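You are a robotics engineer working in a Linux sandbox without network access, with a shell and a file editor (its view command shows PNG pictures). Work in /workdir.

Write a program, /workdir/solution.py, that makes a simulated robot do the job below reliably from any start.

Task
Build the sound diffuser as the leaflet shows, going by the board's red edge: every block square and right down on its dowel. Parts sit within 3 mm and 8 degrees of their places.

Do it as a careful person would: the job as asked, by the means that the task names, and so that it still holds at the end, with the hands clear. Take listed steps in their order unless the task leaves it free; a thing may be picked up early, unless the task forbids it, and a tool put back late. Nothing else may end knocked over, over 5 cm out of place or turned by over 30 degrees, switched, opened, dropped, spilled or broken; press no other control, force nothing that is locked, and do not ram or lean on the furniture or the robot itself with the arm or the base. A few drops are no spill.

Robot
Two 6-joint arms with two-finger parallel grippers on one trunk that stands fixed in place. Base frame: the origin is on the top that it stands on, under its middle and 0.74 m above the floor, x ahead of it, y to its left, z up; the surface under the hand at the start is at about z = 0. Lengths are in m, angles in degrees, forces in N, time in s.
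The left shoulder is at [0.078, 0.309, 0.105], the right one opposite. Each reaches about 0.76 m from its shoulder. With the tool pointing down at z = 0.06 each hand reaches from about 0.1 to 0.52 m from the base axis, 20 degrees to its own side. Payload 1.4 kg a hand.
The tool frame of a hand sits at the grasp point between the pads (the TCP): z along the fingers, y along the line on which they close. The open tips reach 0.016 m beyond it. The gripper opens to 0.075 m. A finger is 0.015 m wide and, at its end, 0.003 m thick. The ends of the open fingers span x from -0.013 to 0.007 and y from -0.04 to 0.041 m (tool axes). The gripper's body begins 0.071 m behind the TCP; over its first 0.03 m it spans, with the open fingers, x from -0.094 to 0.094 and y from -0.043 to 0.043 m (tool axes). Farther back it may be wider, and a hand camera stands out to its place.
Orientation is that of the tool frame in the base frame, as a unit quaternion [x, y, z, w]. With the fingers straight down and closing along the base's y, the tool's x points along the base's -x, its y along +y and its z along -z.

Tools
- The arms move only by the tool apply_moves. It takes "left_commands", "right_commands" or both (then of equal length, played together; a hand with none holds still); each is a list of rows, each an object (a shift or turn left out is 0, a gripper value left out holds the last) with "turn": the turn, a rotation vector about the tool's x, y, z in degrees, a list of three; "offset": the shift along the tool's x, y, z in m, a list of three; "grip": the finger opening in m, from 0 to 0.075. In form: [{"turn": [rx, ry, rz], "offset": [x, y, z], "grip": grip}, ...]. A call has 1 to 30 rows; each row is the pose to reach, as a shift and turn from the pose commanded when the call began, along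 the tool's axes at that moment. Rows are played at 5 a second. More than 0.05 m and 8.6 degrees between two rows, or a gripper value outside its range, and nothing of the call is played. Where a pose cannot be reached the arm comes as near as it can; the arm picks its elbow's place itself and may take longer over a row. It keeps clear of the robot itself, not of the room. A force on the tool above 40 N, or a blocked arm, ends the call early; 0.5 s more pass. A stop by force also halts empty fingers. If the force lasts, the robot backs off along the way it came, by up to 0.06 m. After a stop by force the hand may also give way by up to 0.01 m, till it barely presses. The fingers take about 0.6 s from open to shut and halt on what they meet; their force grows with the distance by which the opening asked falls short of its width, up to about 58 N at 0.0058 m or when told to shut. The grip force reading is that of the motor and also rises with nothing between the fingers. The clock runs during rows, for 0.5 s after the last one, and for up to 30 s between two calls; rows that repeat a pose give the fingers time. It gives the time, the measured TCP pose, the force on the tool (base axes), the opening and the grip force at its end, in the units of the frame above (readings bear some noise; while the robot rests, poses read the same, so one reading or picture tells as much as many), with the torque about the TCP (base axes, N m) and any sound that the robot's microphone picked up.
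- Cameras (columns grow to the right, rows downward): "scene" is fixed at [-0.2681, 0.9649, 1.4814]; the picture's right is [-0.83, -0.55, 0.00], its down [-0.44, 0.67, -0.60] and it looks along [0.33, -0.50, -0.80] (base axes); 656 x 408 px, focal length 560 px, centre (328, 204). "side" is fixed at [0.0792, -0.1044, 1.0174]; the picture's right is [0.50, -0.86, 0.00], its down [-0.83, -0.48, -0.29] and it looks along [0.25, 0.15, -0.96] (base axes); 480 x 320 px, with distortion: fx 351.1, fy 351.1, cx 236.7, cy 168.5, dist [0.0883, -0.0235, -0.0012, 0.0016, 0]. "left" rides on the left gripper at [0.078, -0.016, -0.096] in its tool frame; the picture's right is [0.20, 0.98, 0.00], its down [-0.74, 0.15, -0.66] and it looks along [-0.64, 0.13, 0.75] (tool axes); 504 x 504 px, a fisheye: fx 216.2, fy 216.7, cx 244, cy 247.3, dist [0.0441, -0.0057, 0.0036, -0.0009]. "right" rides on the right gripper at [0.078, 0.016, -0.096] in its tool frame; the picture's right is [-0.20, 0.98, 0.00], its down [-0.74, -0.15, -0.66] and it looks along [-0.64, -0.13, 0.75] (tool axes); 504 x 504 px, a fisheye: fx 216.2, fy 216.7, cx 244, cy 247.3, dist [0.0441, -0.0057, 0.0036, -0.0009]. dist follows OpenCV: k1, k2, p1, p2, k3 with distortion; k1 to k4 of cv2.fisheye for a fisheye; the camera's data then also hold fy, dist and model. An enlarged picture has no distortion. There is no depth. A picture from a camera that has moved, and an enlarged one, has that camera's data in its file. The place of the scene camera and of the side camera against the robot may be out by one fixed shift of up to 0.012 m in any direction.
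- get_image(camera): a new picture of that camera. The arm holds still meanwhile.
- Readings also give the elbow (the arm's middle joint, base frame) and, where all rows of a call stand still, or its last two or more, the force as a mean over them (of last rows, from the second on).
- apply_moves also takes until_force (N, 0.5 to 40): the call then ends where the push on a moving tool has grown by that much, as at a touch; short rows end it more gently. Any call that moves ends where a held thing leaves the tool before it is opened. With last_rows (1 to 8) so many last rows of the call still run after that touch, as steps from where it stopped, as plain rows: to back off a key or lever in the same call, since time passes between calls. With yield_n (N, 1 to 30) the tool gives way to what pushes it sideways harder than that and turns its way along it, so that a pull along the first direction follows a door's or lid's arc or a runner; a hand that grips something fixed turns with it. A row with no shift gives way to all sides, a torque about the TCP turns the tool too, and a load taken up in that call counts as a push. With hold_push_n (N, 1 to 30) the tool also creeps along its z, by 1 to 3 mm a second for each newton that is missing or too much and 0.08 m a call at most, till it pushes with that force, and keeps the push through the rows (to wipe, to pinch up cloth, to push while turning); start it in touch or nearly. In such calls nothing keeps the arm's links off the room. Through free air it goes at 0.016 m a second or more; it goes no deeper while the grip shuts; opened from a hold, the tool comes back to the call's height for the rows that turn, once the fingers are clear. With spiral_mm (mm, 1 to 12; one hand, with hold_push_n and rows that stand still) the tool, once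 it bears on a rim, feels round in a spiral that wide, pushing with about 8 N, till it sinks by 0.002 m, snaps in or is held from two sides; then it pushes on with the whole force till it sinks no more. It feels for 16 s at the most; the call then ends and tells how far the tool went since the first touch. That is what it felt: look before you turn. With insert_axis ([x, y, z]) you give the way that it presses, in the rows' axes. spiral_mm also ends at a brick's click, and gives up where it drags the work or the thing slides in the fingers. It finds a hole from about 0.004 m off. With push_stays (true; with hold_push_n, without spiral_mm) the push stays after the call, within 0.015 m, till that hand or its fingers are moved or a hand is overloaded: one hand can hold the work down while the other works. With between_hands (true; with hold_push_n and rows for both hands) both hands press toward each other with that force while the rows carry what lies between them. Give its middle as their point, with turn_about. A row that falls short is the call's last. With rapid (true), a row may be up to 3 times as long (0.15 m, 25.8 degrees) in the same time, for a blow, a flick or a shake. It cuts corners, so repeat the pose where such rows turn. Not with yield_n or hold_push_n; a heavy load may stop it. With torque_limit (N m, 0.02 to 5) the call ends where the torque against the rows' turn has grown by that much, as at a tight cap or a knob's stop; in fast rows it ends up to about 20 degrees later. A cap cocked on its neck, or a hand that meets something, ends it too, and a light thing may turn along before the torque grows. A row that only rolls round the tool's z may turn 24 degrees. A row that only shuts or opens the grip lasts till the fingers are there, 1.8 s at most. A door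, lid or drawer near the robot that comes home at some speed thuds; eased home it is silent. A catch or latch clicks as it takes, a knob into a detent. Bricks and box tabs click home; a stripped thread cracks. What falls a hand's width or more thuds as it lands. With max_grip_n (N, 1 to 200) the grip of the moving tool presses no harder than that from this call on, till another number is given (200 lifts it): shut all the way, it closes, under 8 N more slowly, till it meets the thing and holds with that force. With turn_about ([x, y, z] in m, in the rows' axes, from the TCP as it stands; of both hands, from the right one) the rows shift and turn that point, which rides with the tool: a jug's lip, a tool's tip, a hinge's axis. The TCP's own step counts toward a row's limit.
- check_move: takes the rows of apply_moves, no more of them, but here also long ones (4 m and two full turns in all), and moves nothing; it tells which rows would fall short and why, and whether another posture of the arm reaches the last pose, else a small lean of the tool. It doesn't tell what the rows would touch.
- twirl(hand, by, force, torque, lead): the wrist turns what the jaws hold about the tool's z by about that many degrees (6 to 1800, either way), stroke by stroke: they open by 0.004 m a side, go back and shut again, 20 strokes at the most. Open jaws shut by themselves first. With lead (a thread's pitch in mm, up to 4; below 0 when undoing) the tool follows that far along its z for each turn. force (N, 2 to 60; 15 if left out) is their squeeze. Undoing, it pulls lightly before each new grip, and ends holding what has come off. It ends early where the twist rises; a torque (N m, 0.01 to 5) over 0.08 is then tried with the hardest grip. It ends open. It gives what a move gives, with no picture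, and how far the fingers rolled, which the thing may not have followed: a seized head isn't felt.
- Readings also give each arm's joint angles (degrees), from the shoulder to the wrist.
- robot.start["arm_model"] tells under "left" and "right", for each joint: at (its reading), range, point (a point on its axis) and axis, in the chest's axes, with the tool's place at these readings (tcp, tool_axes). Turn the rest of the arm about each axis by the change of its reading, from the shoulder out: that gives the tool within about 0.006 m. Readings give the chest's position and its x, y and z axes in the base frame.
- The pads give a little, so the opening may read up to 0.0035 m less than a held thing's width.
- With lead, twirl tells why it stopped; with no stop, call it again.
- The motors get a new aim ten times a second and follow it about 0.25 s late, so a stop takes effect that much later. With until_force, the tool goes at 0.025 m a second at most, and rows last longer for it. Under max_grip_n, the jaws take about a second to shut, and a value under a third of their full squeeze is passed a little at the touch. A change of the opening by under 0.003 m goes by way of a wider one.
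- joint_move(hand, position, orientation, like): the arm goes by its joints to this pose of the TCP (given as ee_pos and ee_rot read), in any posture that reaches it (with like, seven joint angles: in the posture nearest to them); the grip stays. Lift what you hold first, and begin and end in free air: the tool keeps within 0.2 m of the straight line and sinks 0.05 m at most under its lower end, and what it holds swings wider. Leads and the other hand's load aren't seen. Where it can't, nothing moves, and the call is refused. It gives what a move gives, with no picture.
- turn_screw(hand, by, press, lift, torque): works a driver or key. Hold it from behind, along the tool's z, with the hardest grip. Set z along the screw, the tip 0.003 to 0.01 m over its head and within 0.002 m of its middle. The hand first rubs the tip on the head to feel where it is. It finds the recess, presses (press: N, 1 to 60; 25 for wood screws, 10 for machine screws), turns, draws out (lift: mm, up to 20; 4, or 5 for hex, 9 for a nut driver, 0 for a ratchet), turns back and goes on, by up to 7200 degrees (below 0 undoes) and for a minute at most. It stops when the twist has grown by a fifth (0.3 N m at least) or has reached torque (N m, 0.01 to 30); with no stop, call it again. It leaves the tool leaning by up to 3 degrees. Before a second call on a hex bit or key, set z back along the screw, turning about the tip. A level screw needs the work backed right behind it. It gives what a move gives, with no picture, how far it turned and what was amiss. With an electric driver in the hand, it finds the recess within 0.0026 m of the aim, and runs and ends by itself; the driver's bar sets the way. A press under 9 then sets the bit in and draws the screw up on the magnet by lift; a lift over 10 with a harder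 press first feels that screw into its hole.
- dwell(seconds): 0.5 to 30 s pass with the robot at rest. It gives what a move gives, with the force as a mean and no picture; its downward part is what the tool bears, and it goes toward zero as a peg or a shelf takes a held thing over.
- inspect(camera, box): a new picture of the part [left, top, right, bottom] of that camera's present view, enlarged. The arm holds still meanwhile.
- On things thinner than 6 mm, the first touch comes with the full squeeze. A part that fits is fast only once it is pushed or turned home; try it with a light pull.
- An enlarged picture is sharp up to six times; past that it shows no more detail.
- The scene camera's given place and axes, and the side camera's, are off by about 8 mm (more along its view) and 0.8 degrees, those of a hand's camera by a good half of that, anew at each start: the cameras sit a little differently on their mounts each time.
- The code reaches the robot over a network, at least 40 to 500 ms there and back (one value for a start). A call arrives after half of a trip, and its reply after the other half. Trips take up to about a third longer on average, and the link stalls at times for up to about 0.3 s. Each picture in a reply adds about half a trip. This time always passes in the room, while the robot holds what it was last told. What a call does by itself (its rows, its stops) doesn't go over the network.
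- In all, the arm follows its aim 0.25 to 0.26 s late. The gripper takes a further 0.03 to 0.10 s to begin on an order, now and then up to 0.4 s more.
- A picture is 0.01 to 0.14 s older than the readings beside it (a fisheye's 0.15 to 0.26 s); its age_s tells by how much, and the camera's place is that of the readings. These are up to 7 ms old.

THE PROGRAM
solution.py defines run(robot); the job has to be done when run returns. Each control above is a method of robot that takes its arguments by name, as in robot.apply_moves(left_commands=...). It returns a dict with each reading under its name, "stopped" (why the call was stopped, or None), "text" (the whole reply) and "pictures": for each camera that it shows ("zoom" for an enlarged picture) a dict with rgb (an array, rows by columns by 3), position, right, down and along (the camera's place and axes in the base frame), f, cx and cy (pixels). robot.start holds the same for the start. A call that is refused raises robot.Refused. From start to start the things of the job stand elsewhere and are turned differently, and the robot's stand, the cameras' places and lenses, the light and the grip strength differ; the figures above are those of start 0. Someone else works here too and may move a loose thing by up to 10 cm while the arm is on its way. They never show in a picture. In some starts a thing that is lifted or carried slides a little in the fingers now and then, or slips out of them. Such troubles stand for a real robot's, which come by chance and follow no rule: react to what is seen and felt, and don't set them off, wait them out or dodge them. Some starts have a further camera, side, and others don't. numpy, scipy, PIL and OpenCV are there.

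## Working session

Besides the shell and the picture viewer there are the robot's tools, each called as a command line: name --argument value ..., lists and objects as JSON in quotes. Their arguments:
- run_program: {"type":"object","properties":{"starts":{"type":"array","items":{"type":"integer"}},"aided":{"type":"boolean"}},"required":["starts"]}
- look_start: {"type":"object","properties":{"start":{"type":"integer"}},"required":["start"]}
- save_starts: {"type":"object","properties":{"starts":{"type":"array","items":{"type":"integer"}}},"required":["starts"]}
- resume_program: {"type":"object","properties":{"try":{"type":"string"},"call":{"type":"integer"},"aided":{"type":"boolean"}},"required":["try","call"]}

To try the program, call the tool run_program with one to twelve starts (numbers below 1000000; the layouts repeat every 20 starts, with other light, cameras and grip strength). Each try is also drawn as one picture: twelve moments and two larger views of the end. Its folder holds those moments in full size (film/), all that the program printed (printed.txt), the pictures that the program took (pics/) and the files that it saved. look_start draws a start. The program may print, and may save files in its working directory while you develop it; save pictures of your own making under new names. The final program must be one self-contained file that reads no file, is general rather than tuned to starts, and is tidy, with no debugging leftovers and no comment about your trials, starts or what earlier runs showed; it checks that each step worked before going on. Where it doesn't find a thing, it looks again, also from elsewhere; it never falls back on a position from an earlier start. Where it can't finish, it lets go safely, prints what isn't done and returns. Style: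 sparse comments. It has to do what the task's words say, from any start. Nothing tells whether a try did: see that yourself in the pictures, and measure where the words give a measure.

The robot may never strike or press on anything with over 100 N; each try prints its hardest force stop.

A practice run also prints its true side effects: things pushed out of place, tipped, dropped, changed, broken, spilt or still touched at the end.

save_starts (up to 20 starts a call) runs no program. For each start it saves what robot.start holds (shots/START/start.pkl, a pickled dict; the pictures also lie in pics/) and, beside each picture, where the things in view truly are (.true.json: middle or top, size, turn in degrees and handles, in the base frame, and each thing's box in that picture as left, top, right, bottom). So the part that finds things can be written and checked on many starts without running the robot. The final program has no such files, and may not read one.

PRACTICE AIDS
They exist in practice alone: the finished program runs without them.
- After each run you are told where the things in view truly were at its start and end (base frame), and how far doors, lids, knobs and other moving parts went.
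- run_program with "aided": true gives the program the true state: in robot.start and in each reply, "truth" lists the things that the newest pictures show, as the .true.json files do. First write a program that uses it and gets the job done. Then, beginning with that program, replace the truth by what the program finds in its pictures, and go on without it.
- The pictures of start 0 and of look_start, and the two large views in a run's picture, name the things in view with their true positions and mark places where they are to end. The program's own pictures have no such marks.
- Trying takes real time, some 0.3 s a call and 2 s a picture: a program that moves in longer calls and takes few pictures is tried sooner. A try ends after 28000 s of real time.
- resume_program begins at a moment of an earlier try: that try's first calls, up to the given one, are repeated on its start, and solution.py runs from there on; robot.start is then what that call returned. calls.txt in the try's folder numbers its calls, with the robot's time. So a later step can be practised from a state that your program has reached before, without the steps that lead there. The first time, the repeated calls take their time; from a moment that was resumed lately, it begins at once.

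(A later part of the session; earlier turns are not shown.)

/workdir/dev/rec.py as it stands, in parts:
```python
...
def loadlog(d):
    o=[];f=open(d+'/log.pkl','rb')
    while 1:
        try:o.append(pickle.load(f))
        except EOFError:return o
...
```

```bash
cd /workdir && cat src/2_vision.py
```

```text
# ---------------------------------------------------------------- pictures

def ramp(x, zero, one):
    return np.clip((x - zero) / (one - zero), 0, 1)


def sample(image, uv):
    flat = np.nan_to_num(uv).reshape(-1, 2).astype(np.float32)
    count = len(flat)
    padded = np.zeros((count // 1024 + 1, 1024, 2), np.float32)
    padded.reshape(-1, 2)[:count] = flat
    out = cv2.remap(image, padded, None, cv2.INTER_LINEAR, borderMode=cv2.BORDER_CONSTANT)
    return out.reshape(-1, *image.shape[2:])[:count].reshape(*uv.shape[:-1], *image.shape[2:])


class View:
    """A picture with its lens, its pose T, and the mask of pixels that show the room."""

    def __init__(self, picture, balance=(1, 1, 1)):
        self.rgb = picture["rgb"].astype(np.float32)
        self.size = np.array(self.rgb.shape[1::-1])
        self.focal = np.array([picture["f"], picture.get("fy", picture["f"])])
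        self.centre = np.array([picture["cx"], picture["cy"]]) - 0.5
        self.lens = picture.get("model")
        self.dist = [float(k) for k in picture.get("dist", ())]
        u, _, vt = np.linalg.svd(np.c_[picture["right"], picture["down"], picture["along"]])
        self.T = self.read_T = pose(u @ vt, picture["position"])
        self.free = np.zeros(self.rgb.shape[:2], np.float32)
        self.free[2:-2, 2:-2] = 1
        if self.lens == "fisheye":
            rows, cols = np.indices(self.free.shape)
            self.free[np.hypot(cols - self.centre[0], rows - self.centre[1]) > 0.49 * self.size[0]] = 0
        self.set_balance(balance)
        self._ridges = None

    def set_balance(self, balance):
        """Makes a map, 0 to 1, for each paint: black, orange, green, bare wood and red."""
        self.smooth = cv2.GaussianBlur(self.rgb, (0, 0), 1.0) * np.float32(balance) + 4
        r, g, b = np.moveaxis(np.log(self.smooth), 2, 0)
        warm, yellow = r - g, g - b
        level = self.smooth.max(2) / np.percentile(self.smooth.max(2)[self.free > 0], 75)
        self.paint = [
            ramp(level, 0.85, 0.5) * ramp(np.abs(warm - 0.04), 0.3, 0.17) * ramp(np.abs(yellow - 0.05), 0.4, 0.25),
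            ramp(warm, 0.36, 0.48) * ramp(yellow - 0.3 * warm, 0.0, 0.15),
            ramp(-warm, 0.08, 0.2) * ramp(yellow - warm, 0.3, 0.5) * ramp(yellow, 0.03, 0.15),
            ramp(warm, 0.0, 0.08) * ramp(warm, 0.5, 0.38) * ramp(yellow - 0.6 * warm, 0.11, 0.2),
            ramp(warm, 0.45, 0.65) * ramp(yellow - 0.3 * warm, 0.15, 0.0)]

    @property
    def eye(self):
        return self.T[:3, 3]

    def to_pixels(self, X):
        x, y, z, k = X[..., 0], X[..., 1], X[..., 2], self.dist
        if self.lens == "fisheye":
            r = np.sqrt(x * x + y * y) + 1e-9
            t = np.minimum(np.arctan2(r, z), 1.55)
            s = t * t
            gain = t * (1 + s * (k[0] + s * (k[1] + s * (k[2] + s * k[3])))) / r
        else:
            gain = 1 / np.maximum(z, 1e-4)
            if k:
                s = np.minimum((x * x + y * y) * gain * gain, 2)
                gain = gain * (1 + s * (k[0] + s * k[1]))
        return np.stack([x * gain * float(self.focal[0]) + float(self.centre[0]),
                         y * gain * float(self.focal[1]) + float(self.centre[1])], -1)

    def project(self, points):
        return self.to_pixels(apply(inv(self.T), points))

    def shows(self, points, obstacles=(), grow=0.001):
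        seen = sample(self.free, self.project(points)) > 0.9
        for box in obstacles:
            seen &= ~box.hides(self.eye, points, grow)
        return seen

    def outline(self, points):
        """Picture outline of the convex body with these corners."""
        steps = np.linspace(0, 1, 7)[:, None, None, None]
        dense = (points[:, None] * steps + points[None] * (1 - steps)).reshape(-1, 3)
        return cv2.convexHull(np.clip(self.project(dense), -5000, 5000).round().astype(np.int32))

    def ridges(self):
        """Edge strength, 0 to 1, for eight directions of an edge."""
        if self._ridges is None:
            image = np.sqrt(self.smooth + 12)
            gx, gy = (cv2.Sobel(image, cv2.CV_32F, 1 - d, d, scale=1 / 8) for d in (0, 1))
            xx, xy, yy = (cv2.GaussianBlur(m.sum(2), (0, 0), 0.7) for m in (gx * gx, gx * gy, gy * gy))
            around = cv2.dilate(np.sqrt(xx + yy), np.ones((5, 5)))
            maps = []
            for a in np.arange(8) * np.pi / 8:
                c, s = float(np.cos(a)), float(np.sin(a))
                across = np.sqrt(np.abs(xx * s * s - 2 * xy * s * c + yy * c * c))
                along = np.sqrt(np.abs(xx * c * c + 2 * xy * s * c + yy * s * s))
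                maps.append(np.clip(1.25 * (across - along) / (around + 0.07), 0, 1))
            self._ridges = np.array(maps)
        return self._ridges

    def edges_near(self, uv, normal, paint, reach):
        """The three likeliest edges across each point, with the given paint behind them: offsets and weights."""
        steps = np.arange(-reach - 3, reach + 3.1, 0.5)
        line = uv[:, None] + normal[:, None] * steps[:, None]
        tangent = (normal[:, ::-1] * [1, -1])[:, None]
        profile = sum(sample(self.rgb, line + t * tangent) for t in (-1.8, -0.6, 0.6, 1.8)) / 4
        jump = norm(profile[:, 4:] + profile[:, 3:-1] - profile[:, 1:-3] - profile[:, :-4])[:, 3:-3] / 2
        before, here, after = jump[:, :-2], jump[:, 1:-1], jump[:, 2:]
        offset = steps[6:-6] + 0.5 * np.clip((before - after) / (2 * (before - 2 * here + after) - 1e-6), -1, 1)
        behind = np.ones(here.shape)
        for p in set(paint) - {-1}:
            behind[paint == p] = sample(self.paint[p], line[paint == p, 1:-11])
        strength = (here / (3 + 0.06 * profile.mean(2)[:, 6:-6])) ** 2
        weight = strength / (1 + strength) * np.sqrt(here / (here.max(1, keepdims=True) + 1e-6))
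        weight *= (here >= before) * (here > after) * (0.1 + 0.9 * behind) * sample(self.free, line[:, 6:-6])
        best = np.argsort(-weight, 1)[:, :3]
        return np.take_along_axis(offset, best, 1), np.take_along_axis(weight, best, 1)


# ---------------------------------------------------------------- fitting models to edges

def edge_marks(view, T, a, b, inward, paint):
    """Marks along an edge, one to a row: place, direction, way into the face (all in the room), paint."""
    a, b = apply(T, [a, b])
    count = int(np.clip(norm(b - a) / norm((a + b) / 2 - view.eye) * view.focal[0] / 4
                        * norm(np.cross(unit(b - a), unit(a - view.eye))), 2, 40))
    t = 0.05 + 0.9 * (np.arange(count)[:, None] + 0.5) / count
    return np.c_[a + t * (b - a), np.tile(np.r_[unit(b - a), T[:3, :3] @ inward, paint], (count, 1))]


def box_marks(view, T, half, paint, feet=True):
    eye = apply(inv(T), view.eye)
    axes, marks = np.eye(3), [np.zeros((0, 10))]
    for (i, j, k), si, sj in itertools.product(((0, 1, 2), (0, 2, 1), (1, 2, 0)), (-1, 1), (-1, 1)):
        if j == 2 and sj < 0 and not feet:
            continue
        middle = si * half[i] * axes[i] + sj * half[j] * axes[j]
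        u, v = si * eye[i] - half[i], sj * eye[j] - half[j]
        pixels = view.focal[0] * np.hypot(u, v) / norm(eye - middle)
        width_i = pixels * (np.arctan2(u, v) - np.arctan2(u, v + 2 * half[j])) if u > 0 else 0
        width_j = pixels * (np.arctan2(v, u) - np.arctan2(v, u + 2 * half[i])) if v > 0 else 0
        if max(width_i, width_j) < 3 or 0.4 < min(width_i, width_j) < 3:
            continue
        inward = -sj * axes[j] if width_i > width_j else -si * axes[i]
        marks.append(edge_marks(view, T, middle - half[k] * axes[k], middle + half[k] * axes[k], inward, paint))
    return np.vstack(marks)


def board_marks(view, T, bare_cells):
    x, y, z = BOARD_HALF[0], BOARD_HALF[1], BOARD_TOP
    marks = [edge_marks(view, T, (-x, y, z), (x, y, z), (0, -1, 0), WOOD),
             edge_marks(view, T, (-x, -y, z), (x, -y, z), (0, 1, 0), RED),
             edge_marks(view, T, (-x, STRIP - y, z), (x, STRIP - y, z), (0, -1, 0), RED)]
    for s in (-1, 1):
        marks.append(edge_marks(view, T, (s * x, STRIP - y, z), (s * x, y, z), (-s, 0, 0), WOOD))
        marks.append(edge_marks(view, T, (s * x, -y, z), (s * x, STRIP - y, z), (-s, 0, 0), RED))
    up = T[:3, 2]
    for cell in bare_cells:
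        foot = apply(T, CELLS[cell])
        sight = foot - view.eye
        if abs(unit(sight) @ up) < 0.9 and DOWEL_RADIUS * view.focal[0] > 2.5 * norm(sight):
            side = unit(np.cross(sight, up))
            marks += [np.r_[foot + s * DOWEL_RADIUS * side + 0.005 * up, up, -s * side, -1][None] for s in (-1, 1)]
    return np.vstack(marks)


def unhidden(view, marks, obstacles):
    return marks[view.shows(marks[:, :3], obstacles)]


class Fit:
    """Moves a model, whose pose T has the covariance cov, till its marks lie on edges in the views."""

    def __init__(self, views, marks_of, T, cov, reaches=(8, 4, 2)):
        prior = np.linalg.inv(cov)
        self.T, self.cov, self.twist, self.support, self.count = T, cov, np.zeros(6), 0.0, 0
        for reach in reaches:
            parts = [self._measure(view, marks_of(view, self.T), reach) for view in views]
            parts = [part for part in parts if part]
            if not parts:
                self.support, self.count = 0.0, 0
                return
            J, offset, weight = (np.concatenate(column) for column in zip(*parts))
            step = np.zeros(6)
            for sigma in np.geomspace(reach * 0.6, max(0.45, reach * 0.15), 8):
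                share = weight * np.exp(-0.5 * ((offset - (J @ step)[:, None]) / sigma) ** 2)
                share /= share.sum(1, keepdims=True) + 0.15
                information = J.T @ (J * share.sum(1)[:, None]) + prior
                step = np.linalg.solve(information, J.T @ (share * offset).sum(1) - prior @ self.twist)
            self.T = self.T @ from_twist(step)
            self.twist = to_twist(inv(T) @ self.T)
            self.cov = np.linalg.inv(information)
            self.count = len(J)
            self.support = ramp((weight * (np.abs(offset - (J @ step)[:, None]) < 1)).max(1), 0.1, 0.4).mean()

    def _measure(self, view, marks, reach):
        if not len(marks):
            return None
        points = marks[:, :3]
        uv = view.project(points)
        slope = np.stack([view.project(points + 1e-5 * axis) - uv for axis in np.eye(3)], -1) / 1e-5
        normal = unit(np.einsum("nij,nj->ni", slope, marks[:, 3:6]))[:, ::-1] * [1, -1]
        pull = np.einsum("ni,nij->nj", normal, slope)
        outward = np.where((pull * marks[:, 6:9]).sum(1) > 0, -1, 1)[:, None]
        pull = pull * outward @ self.T[:3, :3]
        J = np.c_[pull, np.cross(apply(inv(self.T), points), pull)]
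        return (J, *view.edges_near(uv, normal * outward, marks[:, 9].astype(int), reach))


# ---------------------------------------------------------------- searching

def grid(low, high, step, z):
    x, y = np.meshgrid(np.arange(low[0], high[0], step), np.arange(low[1], high[1], step))
    return np.stack([x, y, np.full_like(x, z)], -1)


def find_bare_board(view):
    """Best match of a wooden rectangle with a red long edge: (score, pose)."""
    step = 0.004
    plane = grid((-0.1, -0.7), (0.8, 0.8), step, BOARD_TOP)
    uv = view.project(plane)
    wood, red = sample(view.paint[WOOD] * view.free, uv), sample(view.paint[RED] * view.free, uv)
    red = cv2.dilate(red, np.ones((3, 3)))
    local = grid((-0.2, -0.2), (0.201, 0.201), step, 0)
    best = (0.0, None)
    for yaw in np.arange(0, 360, 4) * DEG:
        x, y, _ = np.moveaxis(local @ rot_z(yaw), 2, 0)
        out = np.maximum(np.abs(x) - BOARD_HALF[0], np.abs(y) - BOARD_HALF[1])
        strip = (out < 0) & (y < STRIP - BOARD_HALF[1])
        top, rim = (out < 0) & ~strip, (out > 0) & (out < 0.025)
        score = (np.maximum(cv2.filter2D(wood, -1, top / top.sum() - 0.7 * rim / rim.sum()), 0)
                 * cv2.filter2D(red, -1, strip / strip.sum()))
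        if score.max() > best[0]:
            best = (float(score.max()), pose(rot_z(yaw), plane.reshape(-1, 3)[score.argmax()] * [1, 1, 0]))
    return best


def pose_evidence(view, kind, R, centres, free):
    """For a block turned by R at each centre: sums of edge match, edge weight, paint match and paint weight."""
    half = np.array([SIDE, SIDE, HEIGHTS[kind]]) / 2
    axes, M = np.eye(3), inv(view.T)
    eye = (view.eye - centres) @ R
    middles = apply(M, centres).astype(np.float32)
    turn = (M[:3, :3] @ R).astype(np.float32)
    ridges, total = view.ridges(), np.zeros((4, len(centres)))

    def pixels(chosen, points):
        uv = view.to_pixels(middles[chosen, None] + np.float32(points) @ turn.T)
        cols, rows = np.moveaxis(np.clip(uv + 0.5, 0, view.size - 1).astype(np.int32), 2, 0)
        return uv, rows, cols

    along = np.array([-0.75, -0.25, 0.25, 0.75])[:, None]
    for (i, j, k), si, sj in itertools.product(((0, 1, 2), (0, 2, 1), (1, 2, 0)), (-1, 1), (-1, 1)):
        seen = (si * eye[:, i] > half[i]) | (sj * eye[:, j] > half[j])
        middle = si * half[i] * axes[i] + sj * half[j] * axes[j]
        uv, rows, cols = pixels(seen, middle + along * half[k] * axes[k])
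        run = uv[:, -1] - uv[:, 0]
        way = np.round(np.arctan2(run[:, 1], run[:, 0]) * 8 / np.pi).astype(int) % 8
        weight = free[rows, cols] * np.minimum(norm(run) / 20, 1)[:, None] * (0.5 if R[2] @ middle < -0.01 else 1)
        total[:2, seen] += (ridges[way[:, None], rows, cols] * weight).sum(1), weight.sum(1)
    for (i, j, k), s in itertools.product(((0, 1, 2), (1, 2, 0), (2, 0, 1)), (-1, 1)):
        facing = (s * eye[:, i] - half[i]) / norm(eye)
        seen = facing > 0.15
        _, rows, cols = pixels(seen, [half * (s * axes[i] + a * axes[j] + b * axes[k])
                                      for a, b in ((0, 0), (-0.7, -0.7), (-0.7, 0.7), (0.7, -0.7), (0.7, 0.7))])
        weight = free[rows, cols] * (facing[seen] / norm(eye[seen]))[:, None]
        total[2:, seen] += (view.paint[kind][rows, cols] * weight).sum(1), weight.sum(1)
    return total


def open_pixels(view, obstacles, point):
    """The view's mask without what stands before the point."""
    free = view.free.copy()
    for box in obstacles:
        if norm(box.T[:2, 3] - view.eye[:2]) < norm(point[:2] - view.eye[:2]):
            cv2.fillConvexPoly(free, view.outline(box.corners()), 0)
    return free


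def pose_scores(views, masks, kind, R, centres):
    edge, edge_weight, paint, paint_weight = sum(pose_evidence(v, kind, R, centres, m) for v, m in zip(views, masks))
    return edge / (edge_weight + 3) * np.sqrt(paint / (paint_weight + 1))


def best_pose(views, kind, turns, centres, obstacles=()):
    masks = [open_pixels(view, obstacles, centres.mean(0)) for view in views]
    scores = np.array([pose_scores(views, masks, kind, R, centres) for R in turns])
    turn, centre = np.unravel_index(scores.argmax(), scores.shape)
    return float(scores.max()), pose(turns[turn], centres[centre])


def fit_block(views, kind, T, cov, obstacles=(), reaches=(6, 3, 2)):
    half = np.array([SIDE, SIDE, HEIGHTS[kind]]) / 2
    return Fit(views, lambda view, P: unhidden(view, box_marks(view, P, half, kind), obstacles), T, cov, reaches)


def nearest_views(views, point, obstacles, count):
    probes = point + grid((-0.012, -0.012), (0.013, 0.013), 0.012, 0).reshape(-1, 3)
    worth = [view.shows(probes, obstacles).mean() * -unit(point - view.eye)[2] / norm(point - view.eye)
             for view in views]
    return [views[i] for i in np.argsort(worth)[::-1][:count] if worth[i] > 0.4]


def standing_candidates(views, kind, low, high):
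    """Places where the paint in the views fits an upright block of this kind, best first."""
    step, fill, weight = 0.005, 0, 1e-3
    for view in views:
        for share, z in ((1.0, HEIGHTS[kind]), (0.5, HEIGHTS[kind] / 2), (0.5, 0.008)):
            plane = grid(low, high, step, z)
            uv = view.project(plane)
            w = share * sample(view.free, uv) * ramp(norm(plane - view.eye), 0.65, 0.3) ** 2
            fill, weight = fill + w * sample(view.paint[kind], uv), weight + w
    fill = cv2.blur(fill / (weight + 0.05), (7, 7))
    places = []
    while fill.max() > 0.4 and len(places) < 40:
        row, col = np.unravel_index(fill.argmax(), fill.shape)
        places.append(plane[row, col, :2])
        cv2.circle(fill, (int(col), int(row)), 6, 0, -1)
    return places


# ---------------------------------------------------------------- the leaflet

def sheet_boxes(view):
    """Picture boxes round the large patches of white paper, largest first."""
    level = view.smooth.min(2) * (view.smooth[..., 0] > 0.95 * view.smooth[..., 2]) * view.free
    white = (level > 0.72 * np.percentile(level, 99)) & (level > 0.7 * view.smooth.max(2))
    white = cv2.morphologyEx(white.astype(np.uint8), cv2.MORPH_CLOSE, np.ones((5, 5)))
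    stats = cv2.connectedComponentsWithStats(white)[2][1:]
    return [(x, y, x + w, y + h) for x, y, w, h, area in stats[np.argsort(-stats[:, 4])[:2]] if area > 1500]


def tiles(view, threshold):
    """Even-coloured parallelograms in a picture: their middles and their two sides."""
    image = np.sqrt(view.smooth + 12)
    slope = np.sqrt(sum((cv2.Sobel(image, cv2.CV_32F, 1 - d, d, scale=1 / 8) ** 2).sum(2) for d in (0, 1)))
    even = cv2.morphologyEx((slope < threshold).astype(np.uint8), cv2.MORPH_OPEN, np.ones((3, 3)))
    found = []
    for contour in cv2.findContours(even, cv2.RETR_LIST, cv2.CHAIN_APPROX_NONE)[0]:
        area = -cv2.contourArea(contour, True)
        hull = cv2.convexHull(contour)
        quad = cv2.approxPolyDP(hull, 0.06 * cv2.arcLength(hull, True), True)[:, 0].astype(float)
        if 40 < area < 8000 and len(quad) == 4 and area > 0.8 * cv2.contourArea(hull):
            m = cv2.moments(hull)
            sides = np.array([quad[1] - quad[0] + quad[2] - quad[3], quad[3] - quad[0] + quad[2] - quad[1]]) / 2
            sides *= np.sqrt(area / max(abs(np.linalg.det(sides)), 1))
            found.append((np.array([m["m10"], m["m01"]]) / m["m00"], sides + 6 * unit(sides)))
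    return found


def map_points(H, points):
    return cv2.perspectiveTransform(np.float64(points).reshape(1, -1, 2), H)[0]


def grow_lattice(middles, seed, sides):
    """Homography from (column, row) of a six by three lattice of tiles to the picture."""
    H = np.vstack([np.c_[sides.T, seed], [0, 0, 1]])
    for radius in (1, 2, 3, 5, 6):
        if H is None or abs(np.linalg.det(H)) < 1e-6:
            return None
        place = map_points(np.linalg.inv(H), middles)
        index = place.round()
        on = (np.abs(place - index).max(1) < (0.3 if radius < 3 else 0.17)) & (np.abs(index).max(1) <= radius)
        if on.sum() < 4 or np.ptp(index[on], axis=0).min() < 1:
            return None
        if on.sum() < 12:
            H = np.vstack([np.linalg.lstsq(np.c_[index[on], np.ones(on.sum())], middles[on], rcond=None)[0].T,
                           [0, 0, 1]])
        else:
            H = cv2.findHomography(index[on], middles[on])[0]
    index = index[on] - index[on].min(0)
    if len(index) < 15 or sorted(index.max(0)) != [2, 5]:
        return None
    return cv2.findHomography(index[:, ::1 if index[:, 0].max() == 5 else -1].copy(), middles[on])[0]


def read_plan(view):
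    """The leaflet's view from above: kinds by cell, rows counted from the red edge, and its homography."""
    patch = grid((-0.25, -0.25), (0.26, 0.26), 0.125, 0).reshape(-1, 3)[:, :2]
    margin = grid((0, -1.6), (5, -0.6), 0.05, 0).reshape(-1, 3)[:, :2]
    flip_rows, flip_columns = np.array([[1, 0, 0], [0, -1, 2], [0, 0, 1]]), np.array([[-1, 0, 5], [0, 1, 0], [0, 0, 1]])
    for threshold in (0.2, 0.3, 0.13, 0.4):
        found = tiles(view, threshold)
        middles = np.array([middle for middle, _ in found])
        for seed, sides in found:
            H = grow_lattice(middles, seed, sides)
            if H is None:
                continue
            red = [sample(view.paint[RED], map_points(G, margin)).mean() for G in (H, H @ flip_rows)]
            if max(red) < 0.05 or min(red) > 0.3 * max(red):
                continue
            H = H @ flip_rows if red[1] > red[0] else H
            o, x, y = map_points(H, [(0, 0), (1, 0), (0, 1)])
            H = H @ flip_columns if np.linalg.det([x - o, y - o]) > 0 else H
            colours = {cell: np.median(sample(view.smooth, map_points(H, patch + cell)), 0) for cell in CELLS}
            brightest = max(colour[0] for colour in colours.values())
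            plan = {}
            for cell, (r, g, b) in colours.items():
                plan[cell] = (LONG if g > 1.2 * r else MEDIUM if r > 1.42 * g
                              else TALL if r > 0.6 * brightest else SHORT)
            if len(set(plan.values())) == 4:
                return plan, H
    return None, None
```

```bash
cd /workdir && cat src/3_arm.py; cat dev/build.py; cat dev/collect.py; cat dev/rec.py
```

```text
# ---------------------------------------------------------------- an arm

MOUNTS = {"left": from_twist(LEFTM),
          "right": from_twist(RIGHTM)}
# A finger's outline as its hand's camera sees it; y counts from the pad.
FINGER_BACK = np.array([[3.7, 26.9, -56.2], [4.8, 7.0, -10.6], [4.4, 2.5, 16.0]]) * 1e-3
FINGER_FRONT = np.array([[4.4, 0.0, 16.0], [-5.4, -0.4, 15.5], [-18.6, -0.2, 1.7], [-56.0, 2.3, -39.6]]) * 1e-3
# Balls (x, y, z, radius) that cover a finger and the rest of the hand.
FINGER_BALLS = np.array([[-5, 1, 14, 2], [3, 1, 14, 2], [2, 3, 2, 3], [2, 4, -10, 4], [-12, 2, 5, 3], [-20, 4, -5, 5],
                         [-2, 6, -22, 7], [-2, 10, -36, 9], [-30, 6, -20, 8], [-4, 16, -54, 12], [-45, 8, -38, 10],
                         [-28, 14, -48, 12], [-64, 12, -52, 12], [-84, 12, -56, 12]]) * 1e-3
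HAND_BALLS = np.array([[-5, -40, -78, 16], [-5, 40, -78, 16], [-5, 0, -78, 16], [-80, -40, -74, 16], [-80, 0, -70, 16],
                       [-80, 40, -74, 16], [-44, 0, -100, 36], [-44, 0, -160, 36], [-105, 0, -166, 42]]) * 1e-3
# Spread of the arm's errors: its stand, joint zeros, sag at three joints, and the hand's seat.
ERROR_SPREAD = np.r_[[0.004] * 3, [0.9 * DEG] * 3, [1.5 * DEG] * 6, [1.0 * DEG] * 3, [0.002] * 3, [0.7 * DEG] * 3]
CAMERA_SPREAD = spread(1.2, 0.35)
WIDE_OPEN = 0.075


class Trouble(Exception):
    """A step did not work."""


class Arm:
    """Poses are true ones, in the room, unless they are called read or commanded."""

    def __init__(self, robot, hand):
        self.robot, self.hand = robot, hand
        self.mount = MOUNTS[hand]
        self.errors = np.zeros(len(ERROR_SPREAD))
        self.drift = np.eye(4)
        self.balance = np.ones(3)
        self.load = self.hold = None
        self._note(robot.start)
        self.commanded = self.read

    def _note(self, reply):
        j = np.array(reply[self.hand + "_joint angles"]) * DEG
        s = -1 if self.hand == "left" else 1
        by_joints = forward(self.hand, [s * j[0], j[1], j[3], j[4], s * (j[5] - np.pi / 2), s * j[6]])
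        by_pose = pose(Rotation.from_quat(reply[self.hand + "_ee_rot"]).as_matrix())
        self.read = pose(blend(by_joints, by_pose, 0.5)[:3, :3], reply[self.hand + "_ee_pos"])
        self.opening = reply[self.hand + "_gripper_width"]
        self.force = np.array(reply[self.hand + "_force"])

    def model(self, q, errors=None):
        e = self.errors if errors is None else errors
        wrist = np.sin(q[1] + q[2] + q[3])
        elbow = np.sin(q[1] + q[2] - ELBOW_BEND) + 0.25 * wrist
        sag = np.r_[0, e[12:15] * [np.sin(q[1]) + 0.55 * elbow, elbow, wrist], 0, 0]
        stand = pose(p=SHOULDERS[self.hand])
        return stand @ from_twist(e[:6]) @ inv(stand) @ forward(self.hand, q + e[6:12] + sag) @ from_twist(e[15:])

    def joints_for(self, T):
        read = T = inv(self.drift) @ T
        for _ in range(3):
            q = inverse(self.hand, read)
            if q[2] < 0:
                return q
            read = read @ inv(self.model(q)) @ T
        return inverse(self.hand, read)

    @property
    def joints(self):
        return inverse(self.hand, self.read)

    @property
    def T(self):
        return self.drift @ self.model(self.joints)

    def outward(self, bearing, radius, z, tilt):
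        return tool_pose(np.r_[SHOULDERS[self.hand][:2] + radius * rot_z(bearing)[:2, 0], z], bearing, tilt)

    def bearing(self, point):
        d = point - SHOULDERS[self.hand]
        return np.arctan2(d[1], d[0])

    def balls(self, q, opening, carried=None):
        """Balls that cover the arm at these joint angles, and a box carried in the tool's frame."""
        finger = FINGER_BALLS + [0, opening / 2, 0, 0]
        camera = apply(self.mount, [0, 0, -0.01])
        balls = [finger, finger * [1, -1, 1, 1], HAND_BALLS, [[*camera, 0.02], [*camera * [0.5, 0.6, 1.08], 0.012]]]
        if carried is not None:
            skin = np.array(list(itertools.product((-1, 0, 1), (-1, 0, 1), (-1, 0)))) * carried.half
            balls.append(np.c_[apply(carried.T, skin), np.zeros(len(skin))])
        balls = np.vstack(balls)
        balls[:, :3] = apply(self.model(q), balls[:, :3])
        upper, lower = (rot_z(q[0]) @ rot_y(a)[:, 2] for a in (q[1], q[1] + q[2] - ELBOW_BEND))
        shoulder = SHOULDERS[self.hand] + LINKS[0] * rot_z(q[0])[:, 0]
        links = [shoulder + d * upper for d in (0.1, 0.15, 0.2, LINKS[1])]
        links += [links[-1] + d * lower for d in (0.08, 0.16, LINKS[2])]
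        return np.vstack([balls, np.c_[links, np.full(len(links), 0.04)]])

    def clearances(self, path, opening, boxes, carried=None):
        balls = np.array([self.balls(q, opening, carried) for q in path])
        gaps = np.min([balls[..., 2]] + [box.distance(balls[..., :3]) for box in boxes], 0)
        return (gaps - balls[..., 3]).min(1)

    def within_reach(self, T):
        """Joint angles for T, leaned outward as far as the wrist needs."""
        axis = -rot_z(self.bearing(T[:3, 3]))[:, 1]
        for lean in np.arange(0, 50, 4) * DEG:
            q = self.joints_for(pose(Rotation.from_rotvec(axis * lean).as_matrix() @ T[:3, :3], T[:3, 3]))
            if joint_margin(q) > 1.5 * DEG:
                return q
        return None

    def play(self, reads, grip=None, free=True, **options):
        """Commands these poses one after another and tells why the move was stopped, if it was."""
        for first in range(0, len(reads), 30):
            rows = []
            for T in reads[first:first + 30]:
                v = to_twist(inv(self.commanded) @ T)
                rows.append({"offset": v[:3].tolist(), "turn": (v[3:] / DEG).tolist()})
                if grip is not None:
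                    rows[-1]["grip"] = float(grip)
            reply = self.robot.apply_moves(**{self.hand + "_commands": rows}, **options)
            self._note(reply)
            if reply["stopped"]:
                print("    STOP", self.hand, reply["stopped"])  # DBG
                self.commanded = self.read
                return reply["stopped"]
            self.commanded = blend(T, self.read, 0.6) if free else T
        return None

    def read_for(self, T):
        q = self.joints_for(T)
        if joint_margin(q) < 0:
            raise Trouble("a pose is out of reach")
        return forward(self.hand, q)

    def line(self, *goals, step=0.02, rest=0, **options):
        reads = [self.commanded]
        for goal in map(self.read_for, goals):
            start = reads[-1]
            v = to_twist(inv(start) @ goal)
            count = int(max(norm(v[:3]) / step, norm(v[3:]) / (5 * DEG))) + 1
            reads += [blend(start, goal, (i + 1) / count) for i in range(count)]
        return self.play(reads[1:] + reads[-1:] * rest, **options)

    def grip(self, opening, **options):
        return self.play([self.commanded], grip=opening, free=False, **options)

    def settle(self, T, point=(0, 0, 0), tolerance=0.0005, tries=3):
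        """Goes to T again and again till the given point of the tool is there."""
        for _ in range(tries):
            now = self.T
            if norm(apply(now, point) - apply(T, point)) < tolerance and norm(to_twist(inv(now) @ T)[3:]) < 0.5 * DEG:
                break
            if self.line(T):
                raise Trouble("the arm was stopped")

    def route(self, T, boxes, opening):
        """The lowest way to T that keeps clear of the boxes, as joint angles."""
        start, goal = inverse(self.hand, self.commanded), self.joints_for(T)
        if joint_margin(goal) < 0:
            return None
        carried = Box(self.hold, self.load.half) if self.load else None
        ends, best = (self.model(start), T), (-0.012, None)
        low = min(E[2, 3] for E in ends)
        for height in np.arange(low, max(0.3, low + 0.1), 0.02):
            vias = [self.within_reach(raised(E, height - E[2, 3])) for E in ends if height > E[2, 3] + 0.002]
            if any(q is None for q in vias):
                continue
            stops = [start, *vias, goal]
            path = np.vstack([np.linspace(a, b, int(np.abs(a - b).max() / (2 * DEG)) + 2)
                              for a, b in zip(stops, stops[1:])])
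            gaps = self.clearances(path, opening, boxes, carried)
            gone = np.r_[0, np.cumsum(np.abs(np.diff(path, axis=0)).max(1))]
            wanted = np.minimum(0.018, np.minimum(gaps[0] + 0.05 * gone, gaps[-1] + 0.05 * (gone[-1] - gone)) - 0.003)
            slack = (gaps - wanted).min()
            if slack >= 0:
                return path
            if slack > best[0]:
                best = (slack, path)
        return best[1]

    def travel(self, T, boxes, grip=None):
        self.drift = np.eye(4)
        path = self.route(T, boxes, max(self.opening, grip or 0))
        if path is None:
            raise Trouble("there is no clear way")
        reads = [self.commanded] + [forward(self.hand, q) for q in path[1:]]
        steps = np.array([to_twist(inv(a) @ b) for a, b in zip(reads, reads[1:])])
        cost = np.r_[0, np.cumsum(np.maximum(norm(steps[:, :3]) / 0.032, norm(steps[:, 3:]) / (7.5 * DEG)) + 1e-6)]
        pace = np.r_[0.4, np.ones(int(cost[-1])), 0.6, 0.25]
        at = np.interp(np.cumsum(pace) / pace.sum() * cost[-1], cost, np.arange(len(reads)))
        rows = [blend(reads[int(t)], reads[int(t) + 1], t % 1) for t in at[:-1]]
        if self.play(rows + reads[-1:] * 2, grip):
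            raise Trouble("the arm was stopped on its way")

    def look(self):
        view = View(self.robot.get_image(camera=self.hand)["pictures"][self.hand], self.balance)
        return self.adopt(view)

    def zoom(self, box):
        view = View(self.robot.inspect(camera=self.hand, box=[int(b) for b in box])["pictures"]["zoom"], self.balance)
        return self.adopt(view)

    def adopt(self, view):
        view.arm, view.opening = self, self.opening
        self.read = view.read_T @ inv(MOUNTS[self.hand])
        view.joints = self.joints
        self.locate(view)
        return view

    def locate(self, view):
        """Sets the pose of a view from this hand, and masks the hand out of it."""
        view.T = self.mount
        view.unmasked = view.__dict__.get("unmasked", view.free)
        hand = np.zeros(view.free.shape, np.uint8)
        for side in (-1, 1):
            finger = (np.vstack([FINGER_BACK, FINGER_FRONT]) + [0, view.opening / 2, 0]) * [1, side, 1]
            root = np.vstack([finger[[0, 6]], finger[[0, 6]] - [0, 0, 0.03]])
            for part in (finger[1:6], np.vstack([finger[[1, 5]], root])):
                cv2.fillConvexPoly(hand, view.outline(part), 1)
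        body = Box(pose(p=(-0.044, 0, -0.13)), (0.052, 0.07, 0.078))
        cv2.fillConvexPoly(hand, view.outline(body.corners()), 1)
        margin = 31 if self.mount is MOUNTS[self.hand] else 7
        view.free = view.unmasked * (1 - cv2.dilate(hand, np.ones((margin, margin))))
        view.T = self.drift @ self.model(view.joints) @ self.mount

    def find_fingers(self, views):
        """Learns how the camera sits on the hand from the fingers' outline in the mean of its pictures."""
        first = views[0]
        view = View({"rgb": np.mean([v.rgb for v in views], 0), "f": first.focal[0], "fy": first.focal[1],
                     "cx": first.centre[0] + 0.5, "cy": first.centre[1] + 0.5, "model": first.lens, "dist": first.dist,
                     **dict(zip(("right", "down", "along", "position"), MOUNTS[self.hand][:3].T))})

        def marks(view, T):
            found = []
            for side, (chain, inward) in itertools.product((-1, 1), ((FINGER_BACK, -1), (FINGER_FRONT, 1))):
                points = (chain + [0, first.opening / 2, 0]) * [1, side, 1]
                found += [edge_marks(view, T, a, b, (0, side * inward, 0), SHORT) for a, b in zip(points, points[1:])]
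            return np.vstack(found)

        cov = carry_spread(view.T, spread(4, 0.3))
        fit = max((Fit([view], marks, np.eye(4), cov, (reach, reach / 2, 4, 2)) for reach in (30, 20, 10)),
                  key=lambda f: f.support)
        print("  fingers", self.hand, round(fit.support, 2), (fit.twist[:3] * 1e3).round(1))  # DBG
        if fit.support > 0.6:
            self.mount = inv(fit.T) @ view.T
        return fit.support > 0.6


def calibrate(arms, sightings, board):
    """Fits the arms' errors and the board's pose to sightings (view, board in its camera, covariance)."""
    count = len(ERROR_SPREAD)
    weights = [np.linalg.cholesky(np.linalg.inv(cov + carry_spread(inv(seen), spread(0.5, 0.15)))).T
               for _, seen, cov in sightings]

    def board_at(x):
        return board @ pose(rot_z(x[-1] * 10 * DEG), (x[-3] * 0.05, x[-2] * 0.05, 0))

    def residuals(x):
        errors = {arm: x[i * count:(i + 1) * count] * ERROR_SPREAD for i, arm in enumerate(arms)}
        to_board = inv(board_at(x))
        return np.concatenate([W @ to_twist(to_board @ v.arm.model(v.joints, errors[v.arm]) @ v.arm.mount @ seen)
                               for (v, seen, _), W in zip(sightings, weights)] + [x])

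    x = np.r_[np.concatenate([arm.errors / ERROR_SPREAD for arm in arms]), 0, 0, 0]
    for loss in ("soft_l1", "cauchy"):
        result = least_squares(residuals, x, loss=loss, f_scale=2.5, max_nfev=15, ftol=1e-3)
        x = result.x
    for i, arm in enumerate(arms):
        arm.errors = x[i * count:(i + 1) * count] * ERROR_SPREAD
    return board_at(x), norm(result.fun[:6 * len(sightings)].reshape(-1, 6))


import glob,sys
src=''.join(open(f).read() for f in sorted(glob.glob('/workdir/src/*.py')))
open('/workdir/dev/sol.py','w').write(src)
import sys; sys.path.insert(0,'/workdir/dev')
from rec import *
def run(robot):
    robot=Rec(robot); t=[t for t in robot.start['truth'] if 'board' in t['name']][0];B=np.array(t['centre']);BT=pose(rz(np.radians(t['yaw'])),B)
    L=SArm(robot,'left');R=SArm(robot,'right')
    def ring(a,az,r,z,tilt): return tool(BASE[a.h]*[1,1,0]+[r*np.cos(np.radians(az)),r*np.sin(np.radians(az)),z],az,tilt)
    for a,az in ((L,30),(R,-15)):
        p=a.cmd[:3,3]; a.gol(tool([p[0],p[1],0.175],0,14)); a.goj(ring(a,az,0.2,0.23,28))
    rng=np.random.default_rng(1)
    P=tf(BT,[[x,y,0] for x in(-.14,-.07,0,.07,.14) for y in(-.085,0,.085)])
    for a,azs,park in ((L,(80,45,10,-25,-60),30),(R,(-10,20,50,80),-15)):
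        def snap(T):
            a.goj(T);a.rows([T]);return robot.get_image(camera=a.h)
        for az in azs: snap(ring(a,az,0.2,0.23,28))
        if a is L:
            Q=B+[0.2,-0.05,0.06];az=np.degrees(np.arctan2(Q[1]-.3,Q[0]-.06))
            p=snap(ring(a,az,0.25,0.25,50))['pictures']['left'];u,v=project(p,tf(inv(pic_pose(p)),Q))
            robot.inspect(camera='left',box=[int(u-110),int(v-70),int(u+110),int(v+70)])
        for az in azs[::-1][1:]: snap(ring(a,az+(-17 if a is L else 15),0.33,0.27,35))
        C=[]
        for _ in range(3000):
            T=ring(a,rng.uniform(-85,85),rng.uniform(.15,.5),rng.uniform(.17,.3),rng.uniform(8,42));T=pose(rz(rng.uniform(-.9,.9))@T[:3,:3],T[:3,3]);q=ik(a.h,T)
            if margin(q)<0.05 or T[0,3]>B[0]+0.11 or T[0,3]<0.14: continue
            X=tf(inv(T@mount(a.h)),P);X/=np.linalg.norm(X,axis=1,keepdims=True)
            if ((X[:,2]>0.5)&(X[:,1]<-0.12)).mean()>0.85 and np.linalg.norm(T[:3,3]-B)<0.33: C.append((q,T))
        Q=np.array([c[0] for c in C]);pick=[0]
        for _ in range(6): pick.append(np.linalg.norm(Q[:,None]-Q[pick],axis=2).min(1).argmax())
        for i in sorted(pick[1:],key=lambda i:Q[i,0]): snap(C[i][1])
        a.goj(ring(a,park,0.2,0.23,28))
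    robot.get_image(camera='scene')
import pickle,time
from kin import *
class Rec:
    def __init__(s,robot): s._r=robot;s.start=robot.start;s.Refused=robot.Refused;s._f=open('log.pkl','wb');pickle.dump(('start',{},robot.start),s._f)
    def note(s,k,v): pickle.dump(('note',k,v),s._f);s._f.flush()
    def __getattr__(s,n):
        def f(**k):
            r=getattr(s._r,n)(**k);pickle.dump((n,k,r),s._f);s._f.flush();return r
        return f
def loadlog(d):
    o=[];f=open(d+'/log.pkl','rb')
    while 1:
        try:o.append(pickle.load(f))
        except EOFError:return o
class SArm:
    def __init__(s,robot,h): s.r=robot;s.h=h;s.cmd=read_pose(robot.start,h);s.last=robot.start
    def rows(s,Ts,grip=None,**k):
        rows=[]
        for T in Ts:
            v=logm(inv(s.cmd)@T);d={'offset':v[:3].tolist(),'turn':np.degrees(v[3:]).tolist()}
            if grip is not None:d['grip']=grip
            rows.append(d)
        s.last=s.r.apply_moves(**{s.h+'_commands':rows},**k);s.cmd=Ts[-1].copy();s.r.note('cmd',(s.h,s.cmd))
        if s.last['stopped']: print('STOP',s.last['stopped'])
        return s.last
    def goj(s,T,step=0.03):
        a,b=ik(s.h,s.cmd),ik(s.h,T);assert margin(b)>0
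        for n in range(1,31):
            Ts=[fk(s.h,a+(b-a)*i/n) for i in range(n+1)]
            d=np.array([logm(inv(A)@B) for A,B in zip(Ts,Ts[1:])])
            if np.linalg.norm(d[:,:3],axis=1).max()<step and np.linalg.norm(d[:,3:],axis=1).max()<0.12:break
        return s.rows(Ts[1:])
    def gol(s,T,step=0.02,**k):
        v=logm(inv(s.cmd)@T);n=int(max(np.linalg.norm(v[:3])/step,np.linalg.norm(v[3:])/0.12))+1
        return s.rows([s.cmd@expm(v*(i+1)/n) for i in range(n)],**k)
```

View /workdir/start0/pics/000_scene.png

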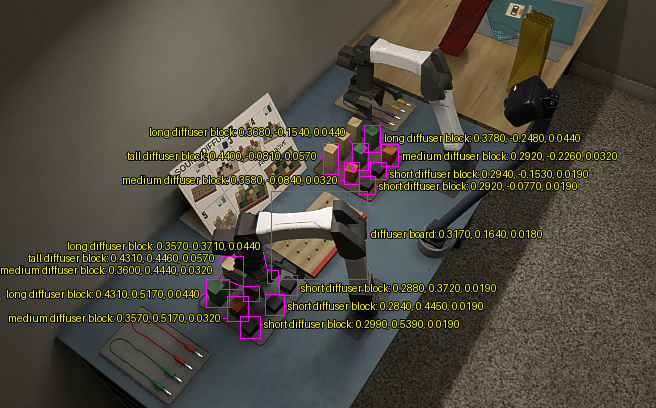

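```bash
cd /workdir && cat dev/b3.py; echo ------; cat dev/b2.py | head -60; ls runs/007_start0 runs/007_start0/pics | head -40; python3 -c "
import sys; sys.path.insert(0,'dev')
from rec import *
L=loadlog('runs/007_start0')
for t in L[0][2]['truth']: print({k:v for k,v in t.items() if k not in('box','boxes')})
" | cut -c1-260
```

```text
from sol import *
from rec import loadlog
import glob,time,pickle
np.set_printoptions(precision=3,suppress=True,linewidth=200)
ims=[]
for d in sorted(glob.glob('../runs/00[78]_*')):
    log=loadlog(d)
    i=[i for i,l in enumerate(log) if l[0]=='inspect'][0]
    w=View(log[i-1][2]['pictures']['left']);v=View(log[i][2]['pictures']['zoom']);t0=time.time()
    plan,H=read_plan(v)
    print(d,[tuple(map(int,b)) for b in sheet_boxes(w)],v.focal,'%.2f'%(time.time()-t0),plan and [''.join('KOGW'[plan[i,j]] for i in range(6)) for j in(2,1,0)])
    if plan:
        A=np.array([[1/14,0,-22],[0,-1/14,17],[0,0,1]]);ims.append(cv2.warpPerspective(v.rgb[...,::-1].astype(np.uint8),H@A,(450,320),flags=cv2.WARP_INVERSE_MAP|1))
        K=np.array([[v.focal[0],0,v.centre[0]],[0,v.focal[1],v.centre[1]],[0,0,1]]);c=np.array(list(CELLS),float)
        ok,rv,tv=cv2.solvePnP(np.c_[c*.0135,0*c[:,0]],map_points(H,c),K,None);T=v.T@from_twist(np.r_[tv.ravel(),rv.ravel()]);print('   ',T[:3,3],T[:3,0],T[:3,1],apply(T,[0,-2.7*.0135,0]))
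import sys;sys.path.insert(0,'..');from mont import mont;mont(ims[:6],'../v/m.png',3)
------
from sol import *
from rec import loadlog
from kin import mount
import glob,time,pickle
np.set_printoptions(precision=1,suppress=True,linewidth=200)
Vs=[]
for d in sorted(glob.glob('../runs/00[378]_*')):
    log=loadlog(d)
    for h in SHOULDERS:
        P=[r['pictures'][h] for k,a,r in log if k=='get_image' and a['camera']==h][:14]
        p=dict(P[0]);p['rgb']=np.mean([q['rgb'] for q in P],0);v=View(p);v.T=mount(h);v.w=0.075;v.g=len(Vs);Vs.append(v)
G=len(Vs)
log=loadlog('../runs/004_start13')
for p,w in zip([r['pictures']['left'] for k,a,r in log if k=='get_image'][1:4],(.0562,.0382,.0191)):
    v=View(p);v.T=mount('left');v.w=w;v.g=0;Vs.append(v)
F0=np.array([[10,21.5,-58],[8,6.3,-17],[8,2,7],[-5.2,0,7.2],[-25,0,-18],[-47,1,-46]])*1e-3
segs=[(0,1,-1),(1,2,-1),(3,4,1),(4,5,1)]
def marks(v,F):
    M=[]
    for s in(-1,1):
        P=(F+[0,v.w/2,0])*[1,s,1]
        tip=P[2]*[1,0,1]+[0,s*v.w/2,0]
        for a,b,i,n in [(P[a],P[b],[0,i*s,0],8) for a,b,i in segs]+[(tip,P[3],[0,s,0],3),(tip,P[2],[0,0,-1],1)]:
            t=(.1+.8*(np.arange(n)[:,None]+.5)/n);M.append(np.c_[a+t*(b-a),np.tile(np.r_[unit(b-a),i,-1],(n,1))])
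    return np.vstack(M)
x=np.zeros(18+6*G)
for v in Vs[:G]:
    def mk(v,T):
        m=marks(v,F0);return np.c_[apply(T,m[:,:3]),m[:,3:6]@T[:3,:3].T,m[:,6:9]@T[:3,:3].T,m[:,9]]
    f=Fit([v],mk,np.eye(4),carry_spread(v.T,spread(4,.4)),(30,16,8,4,2));x[18+6*v.g:24+6*v.g]=f.twist
Ls=[np.linalg.cholesky(np.linalg.inv(carry_spread(v.T,spread(3,.3)))).T for v in Vs[:G]]
for reach in(6,4,3,2):
    ms=[]
    for v in Vs:
        T=from_twist(x[18+6*v.g:24+6*v.g]);m=marks(v,F0+x[:18].reshape(6,3));uv=v.project(apply(T,m[:,:3]));n=unit(v.project(apply(T,m[:,:3]+1e-5*m[:,3:6]))-uv)[:,::-1]*[1,-1]
        o,w=v.edges_near(uv,n,np.full(len(uv),-1),reach);ms.append((uv+n*o[:,:1],n,w[:,0]>.3))
    def res(x):
        R=[x[:18]*100]+[L@x[18+6*g:24+6*g]*.5 for g,L in enumerate(Ls)]
        for v,(m,n,ok) in zip(Vs,ms):
            R.append(((v.project(apply(from_twist(x[18+6*v.g:24+6*v.g]),marks(v,F0+x[:18].reshape(6,3))[:,:3]))-m)*n).sum(1)[ok])
        return np.concatenate(R)
    s=least_squares(res,x,loss='soft_l1',f_scale=.5,x_scale=1e-3,max_nfev=12);x=s.x
print((F0+x[:18].reshape(6,3))*1e3,np.median(abs(s.fun)))
print((x[18:].reshape(-1,6)*[1e3,1e3,1e3,57,57,57]).T)
ims=[]
for v in (Vs[2],Vs[5]):
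    im=cv2.resize(np.clip(v.rgb[190:420,70:420,::-1]*1.8,0,255).astype(np.uint8),None,fx=2,fy=2,interpolation=cv2.INTER_CUBIC)
    for u in v.project(apply(from_twist(x[18+6*v.g:24+6*v.g]),marks(v,F0+x[:18].reshape(6,3))[:,:3])): cv2.circle(im,tuple(((u-[70,190]+.5)*2).astype(int)),1,(0,255,0),-1)
    ims.append(im)
cv2.imwrite('../v/m.png',np.hstack(ims))
runs/007_start0:
calls.txt
film
film.png
log.pkl
pics
printed.txt
solution.py

runs/007_start0/pics:
000_left.json
000_left.png
000_right.json
000_right.png
000_scene.json
000_scene.png
000_side.json
000_side.png
008_left.json
008_left.png
012_left.json
012_left.png
015_left.json
015_left.png
019_left.json
019_left.png
022_left.json
022_left.png
026_left.json
026_left.png
027_zoom.json
027_zoom.png
030_left.json
030_left.png
034_left.json
034_left.png
037_left.json
037_left.png
041_left.json
041_left.png
{'name': 'diffuser board', 'centre': [0.317, 0.164, 0.018], 'size': [0.28, 0.17, 0.035], 'yaw': -93.0, 'tilt': 0, 'foot_top_z': [0.0, 0.035]}
{'name': 'short diffuser block', 'centre': [0.299, 0.539, 0.019], 'size': [0.038, 0.038, 0.03], 'yaw': 174.0, 'tilt': 0, 'foot_top_z': [0.004, 0.034]}
{'name': 'short diffuser block', 'centre': [0.292, -0.077, 0.019], 'size': [0.038, 0.038, 0.03], 'yaw': -92.0, 'tilt': 0, 'foot_top_z': [0.004, 0.034]}
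{'name': 'short diffuser block', 'centre': [0.284, 0.445, 0.019], 'size': [0.038, 0.038, 0.03], 'yaw': -94.0, 'tilt': 0, 'foot_top_z': [0.004, 0.034]}
{'name': 'short diffuser block', 'centre': [0.294, -0.153, 0.019], 'size': [0.038, 0.038, 0.03], 'yaw': -93.0, 'tilt': 0, 'foot_top_z': [0.004, 0.034]}
{'name': 'short diffuser block', 'centre': [0.288, 0.372, 0.019], 'size': [0.038, 0.038, 0.03], 'yaw': -87.0, 'tilt': 0, 'foot_top_z': [0.004, 0.034]}
{'name': 'medium diffuser block', 'centre': [0.292, -0.226, 0.032], 'size': [0.038, 0.038, 0.055], 'yaw': -91.0, 'tilt': 0, 'foot_top_z': [0.004, 0.059]}
{'name': 'medium diffuser block', 'centre': [0.357, 0.517, 0.032], 'size': [0.038, 0.038, 0.055], 'yaw': -90.0, 'tilt': 0, 'foot_top_z': [0.004, 0.059]}
{'name': 'medium diffuser block', 'centre': [0.358, -0.084, 0.032], 'size': [0.038, 0.038, 0.055], 'yaw': -166.0, 'tilt': 0, 'foot_top_z': [0.004, 0.059]}
{'name': 'medium diffuser block', 'centre': [0.36, 0.444, 0.032], 'size': [0.038, 0.038, 0.055], 'yaw': -92.0, 'tilt': 0, 'foot_top_z': [0.004, 0.059]}
{'name': 'long diffuser block', 'centre': [0.368, -0.154, 0.044], 'size': [0.038, 0.038, 0.08], 'yaw': -95.0, 'tilt': 0, 'foot_top_z': [0.004, 0.084]}
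{'name': 'long diffuser block', 'centre': [0.357, 0.371, 0.044], 'size': [0.038, 0.038, 0.08], 'yaw': -90.0, 'tilt': 0, 'foot_top_z': [0.004, 0.084]}
{'name': 'long diffuser block', 'centre': [0.378, -0.248, 0.044], 'size': [0.038, 0.038, 0.08], 'yaw': 80.0, 'tilt': 0, 'foot_top_z': [0.004, 0.084]}
{'name': 'long diffuser block', 'centre': [0.431, 0.517, 0.044], 'size': [0.038, 0.038, 0.08], 'yaw': -93.0, 'tilt': 0, 'foot_top_z': [0.004, 0.084]}
{'name': 'tall diffuser block', 'centre': [0.44, -0.081, 0.057], 'size': [0.038, 0.038, 0.105], 'yaw': -88.0, 'tilt': 0, 'foot_top_z': [0.004, 0.109]}
{'name': 'tall diffuser block', 'centre': [0.431, 0.446, 0.057], 'size': [0.038, 0.038, 0.105], 'yaw': -88.0, 'tilt': 0, 'foot_top_z': [0.004, 0.109]}
```

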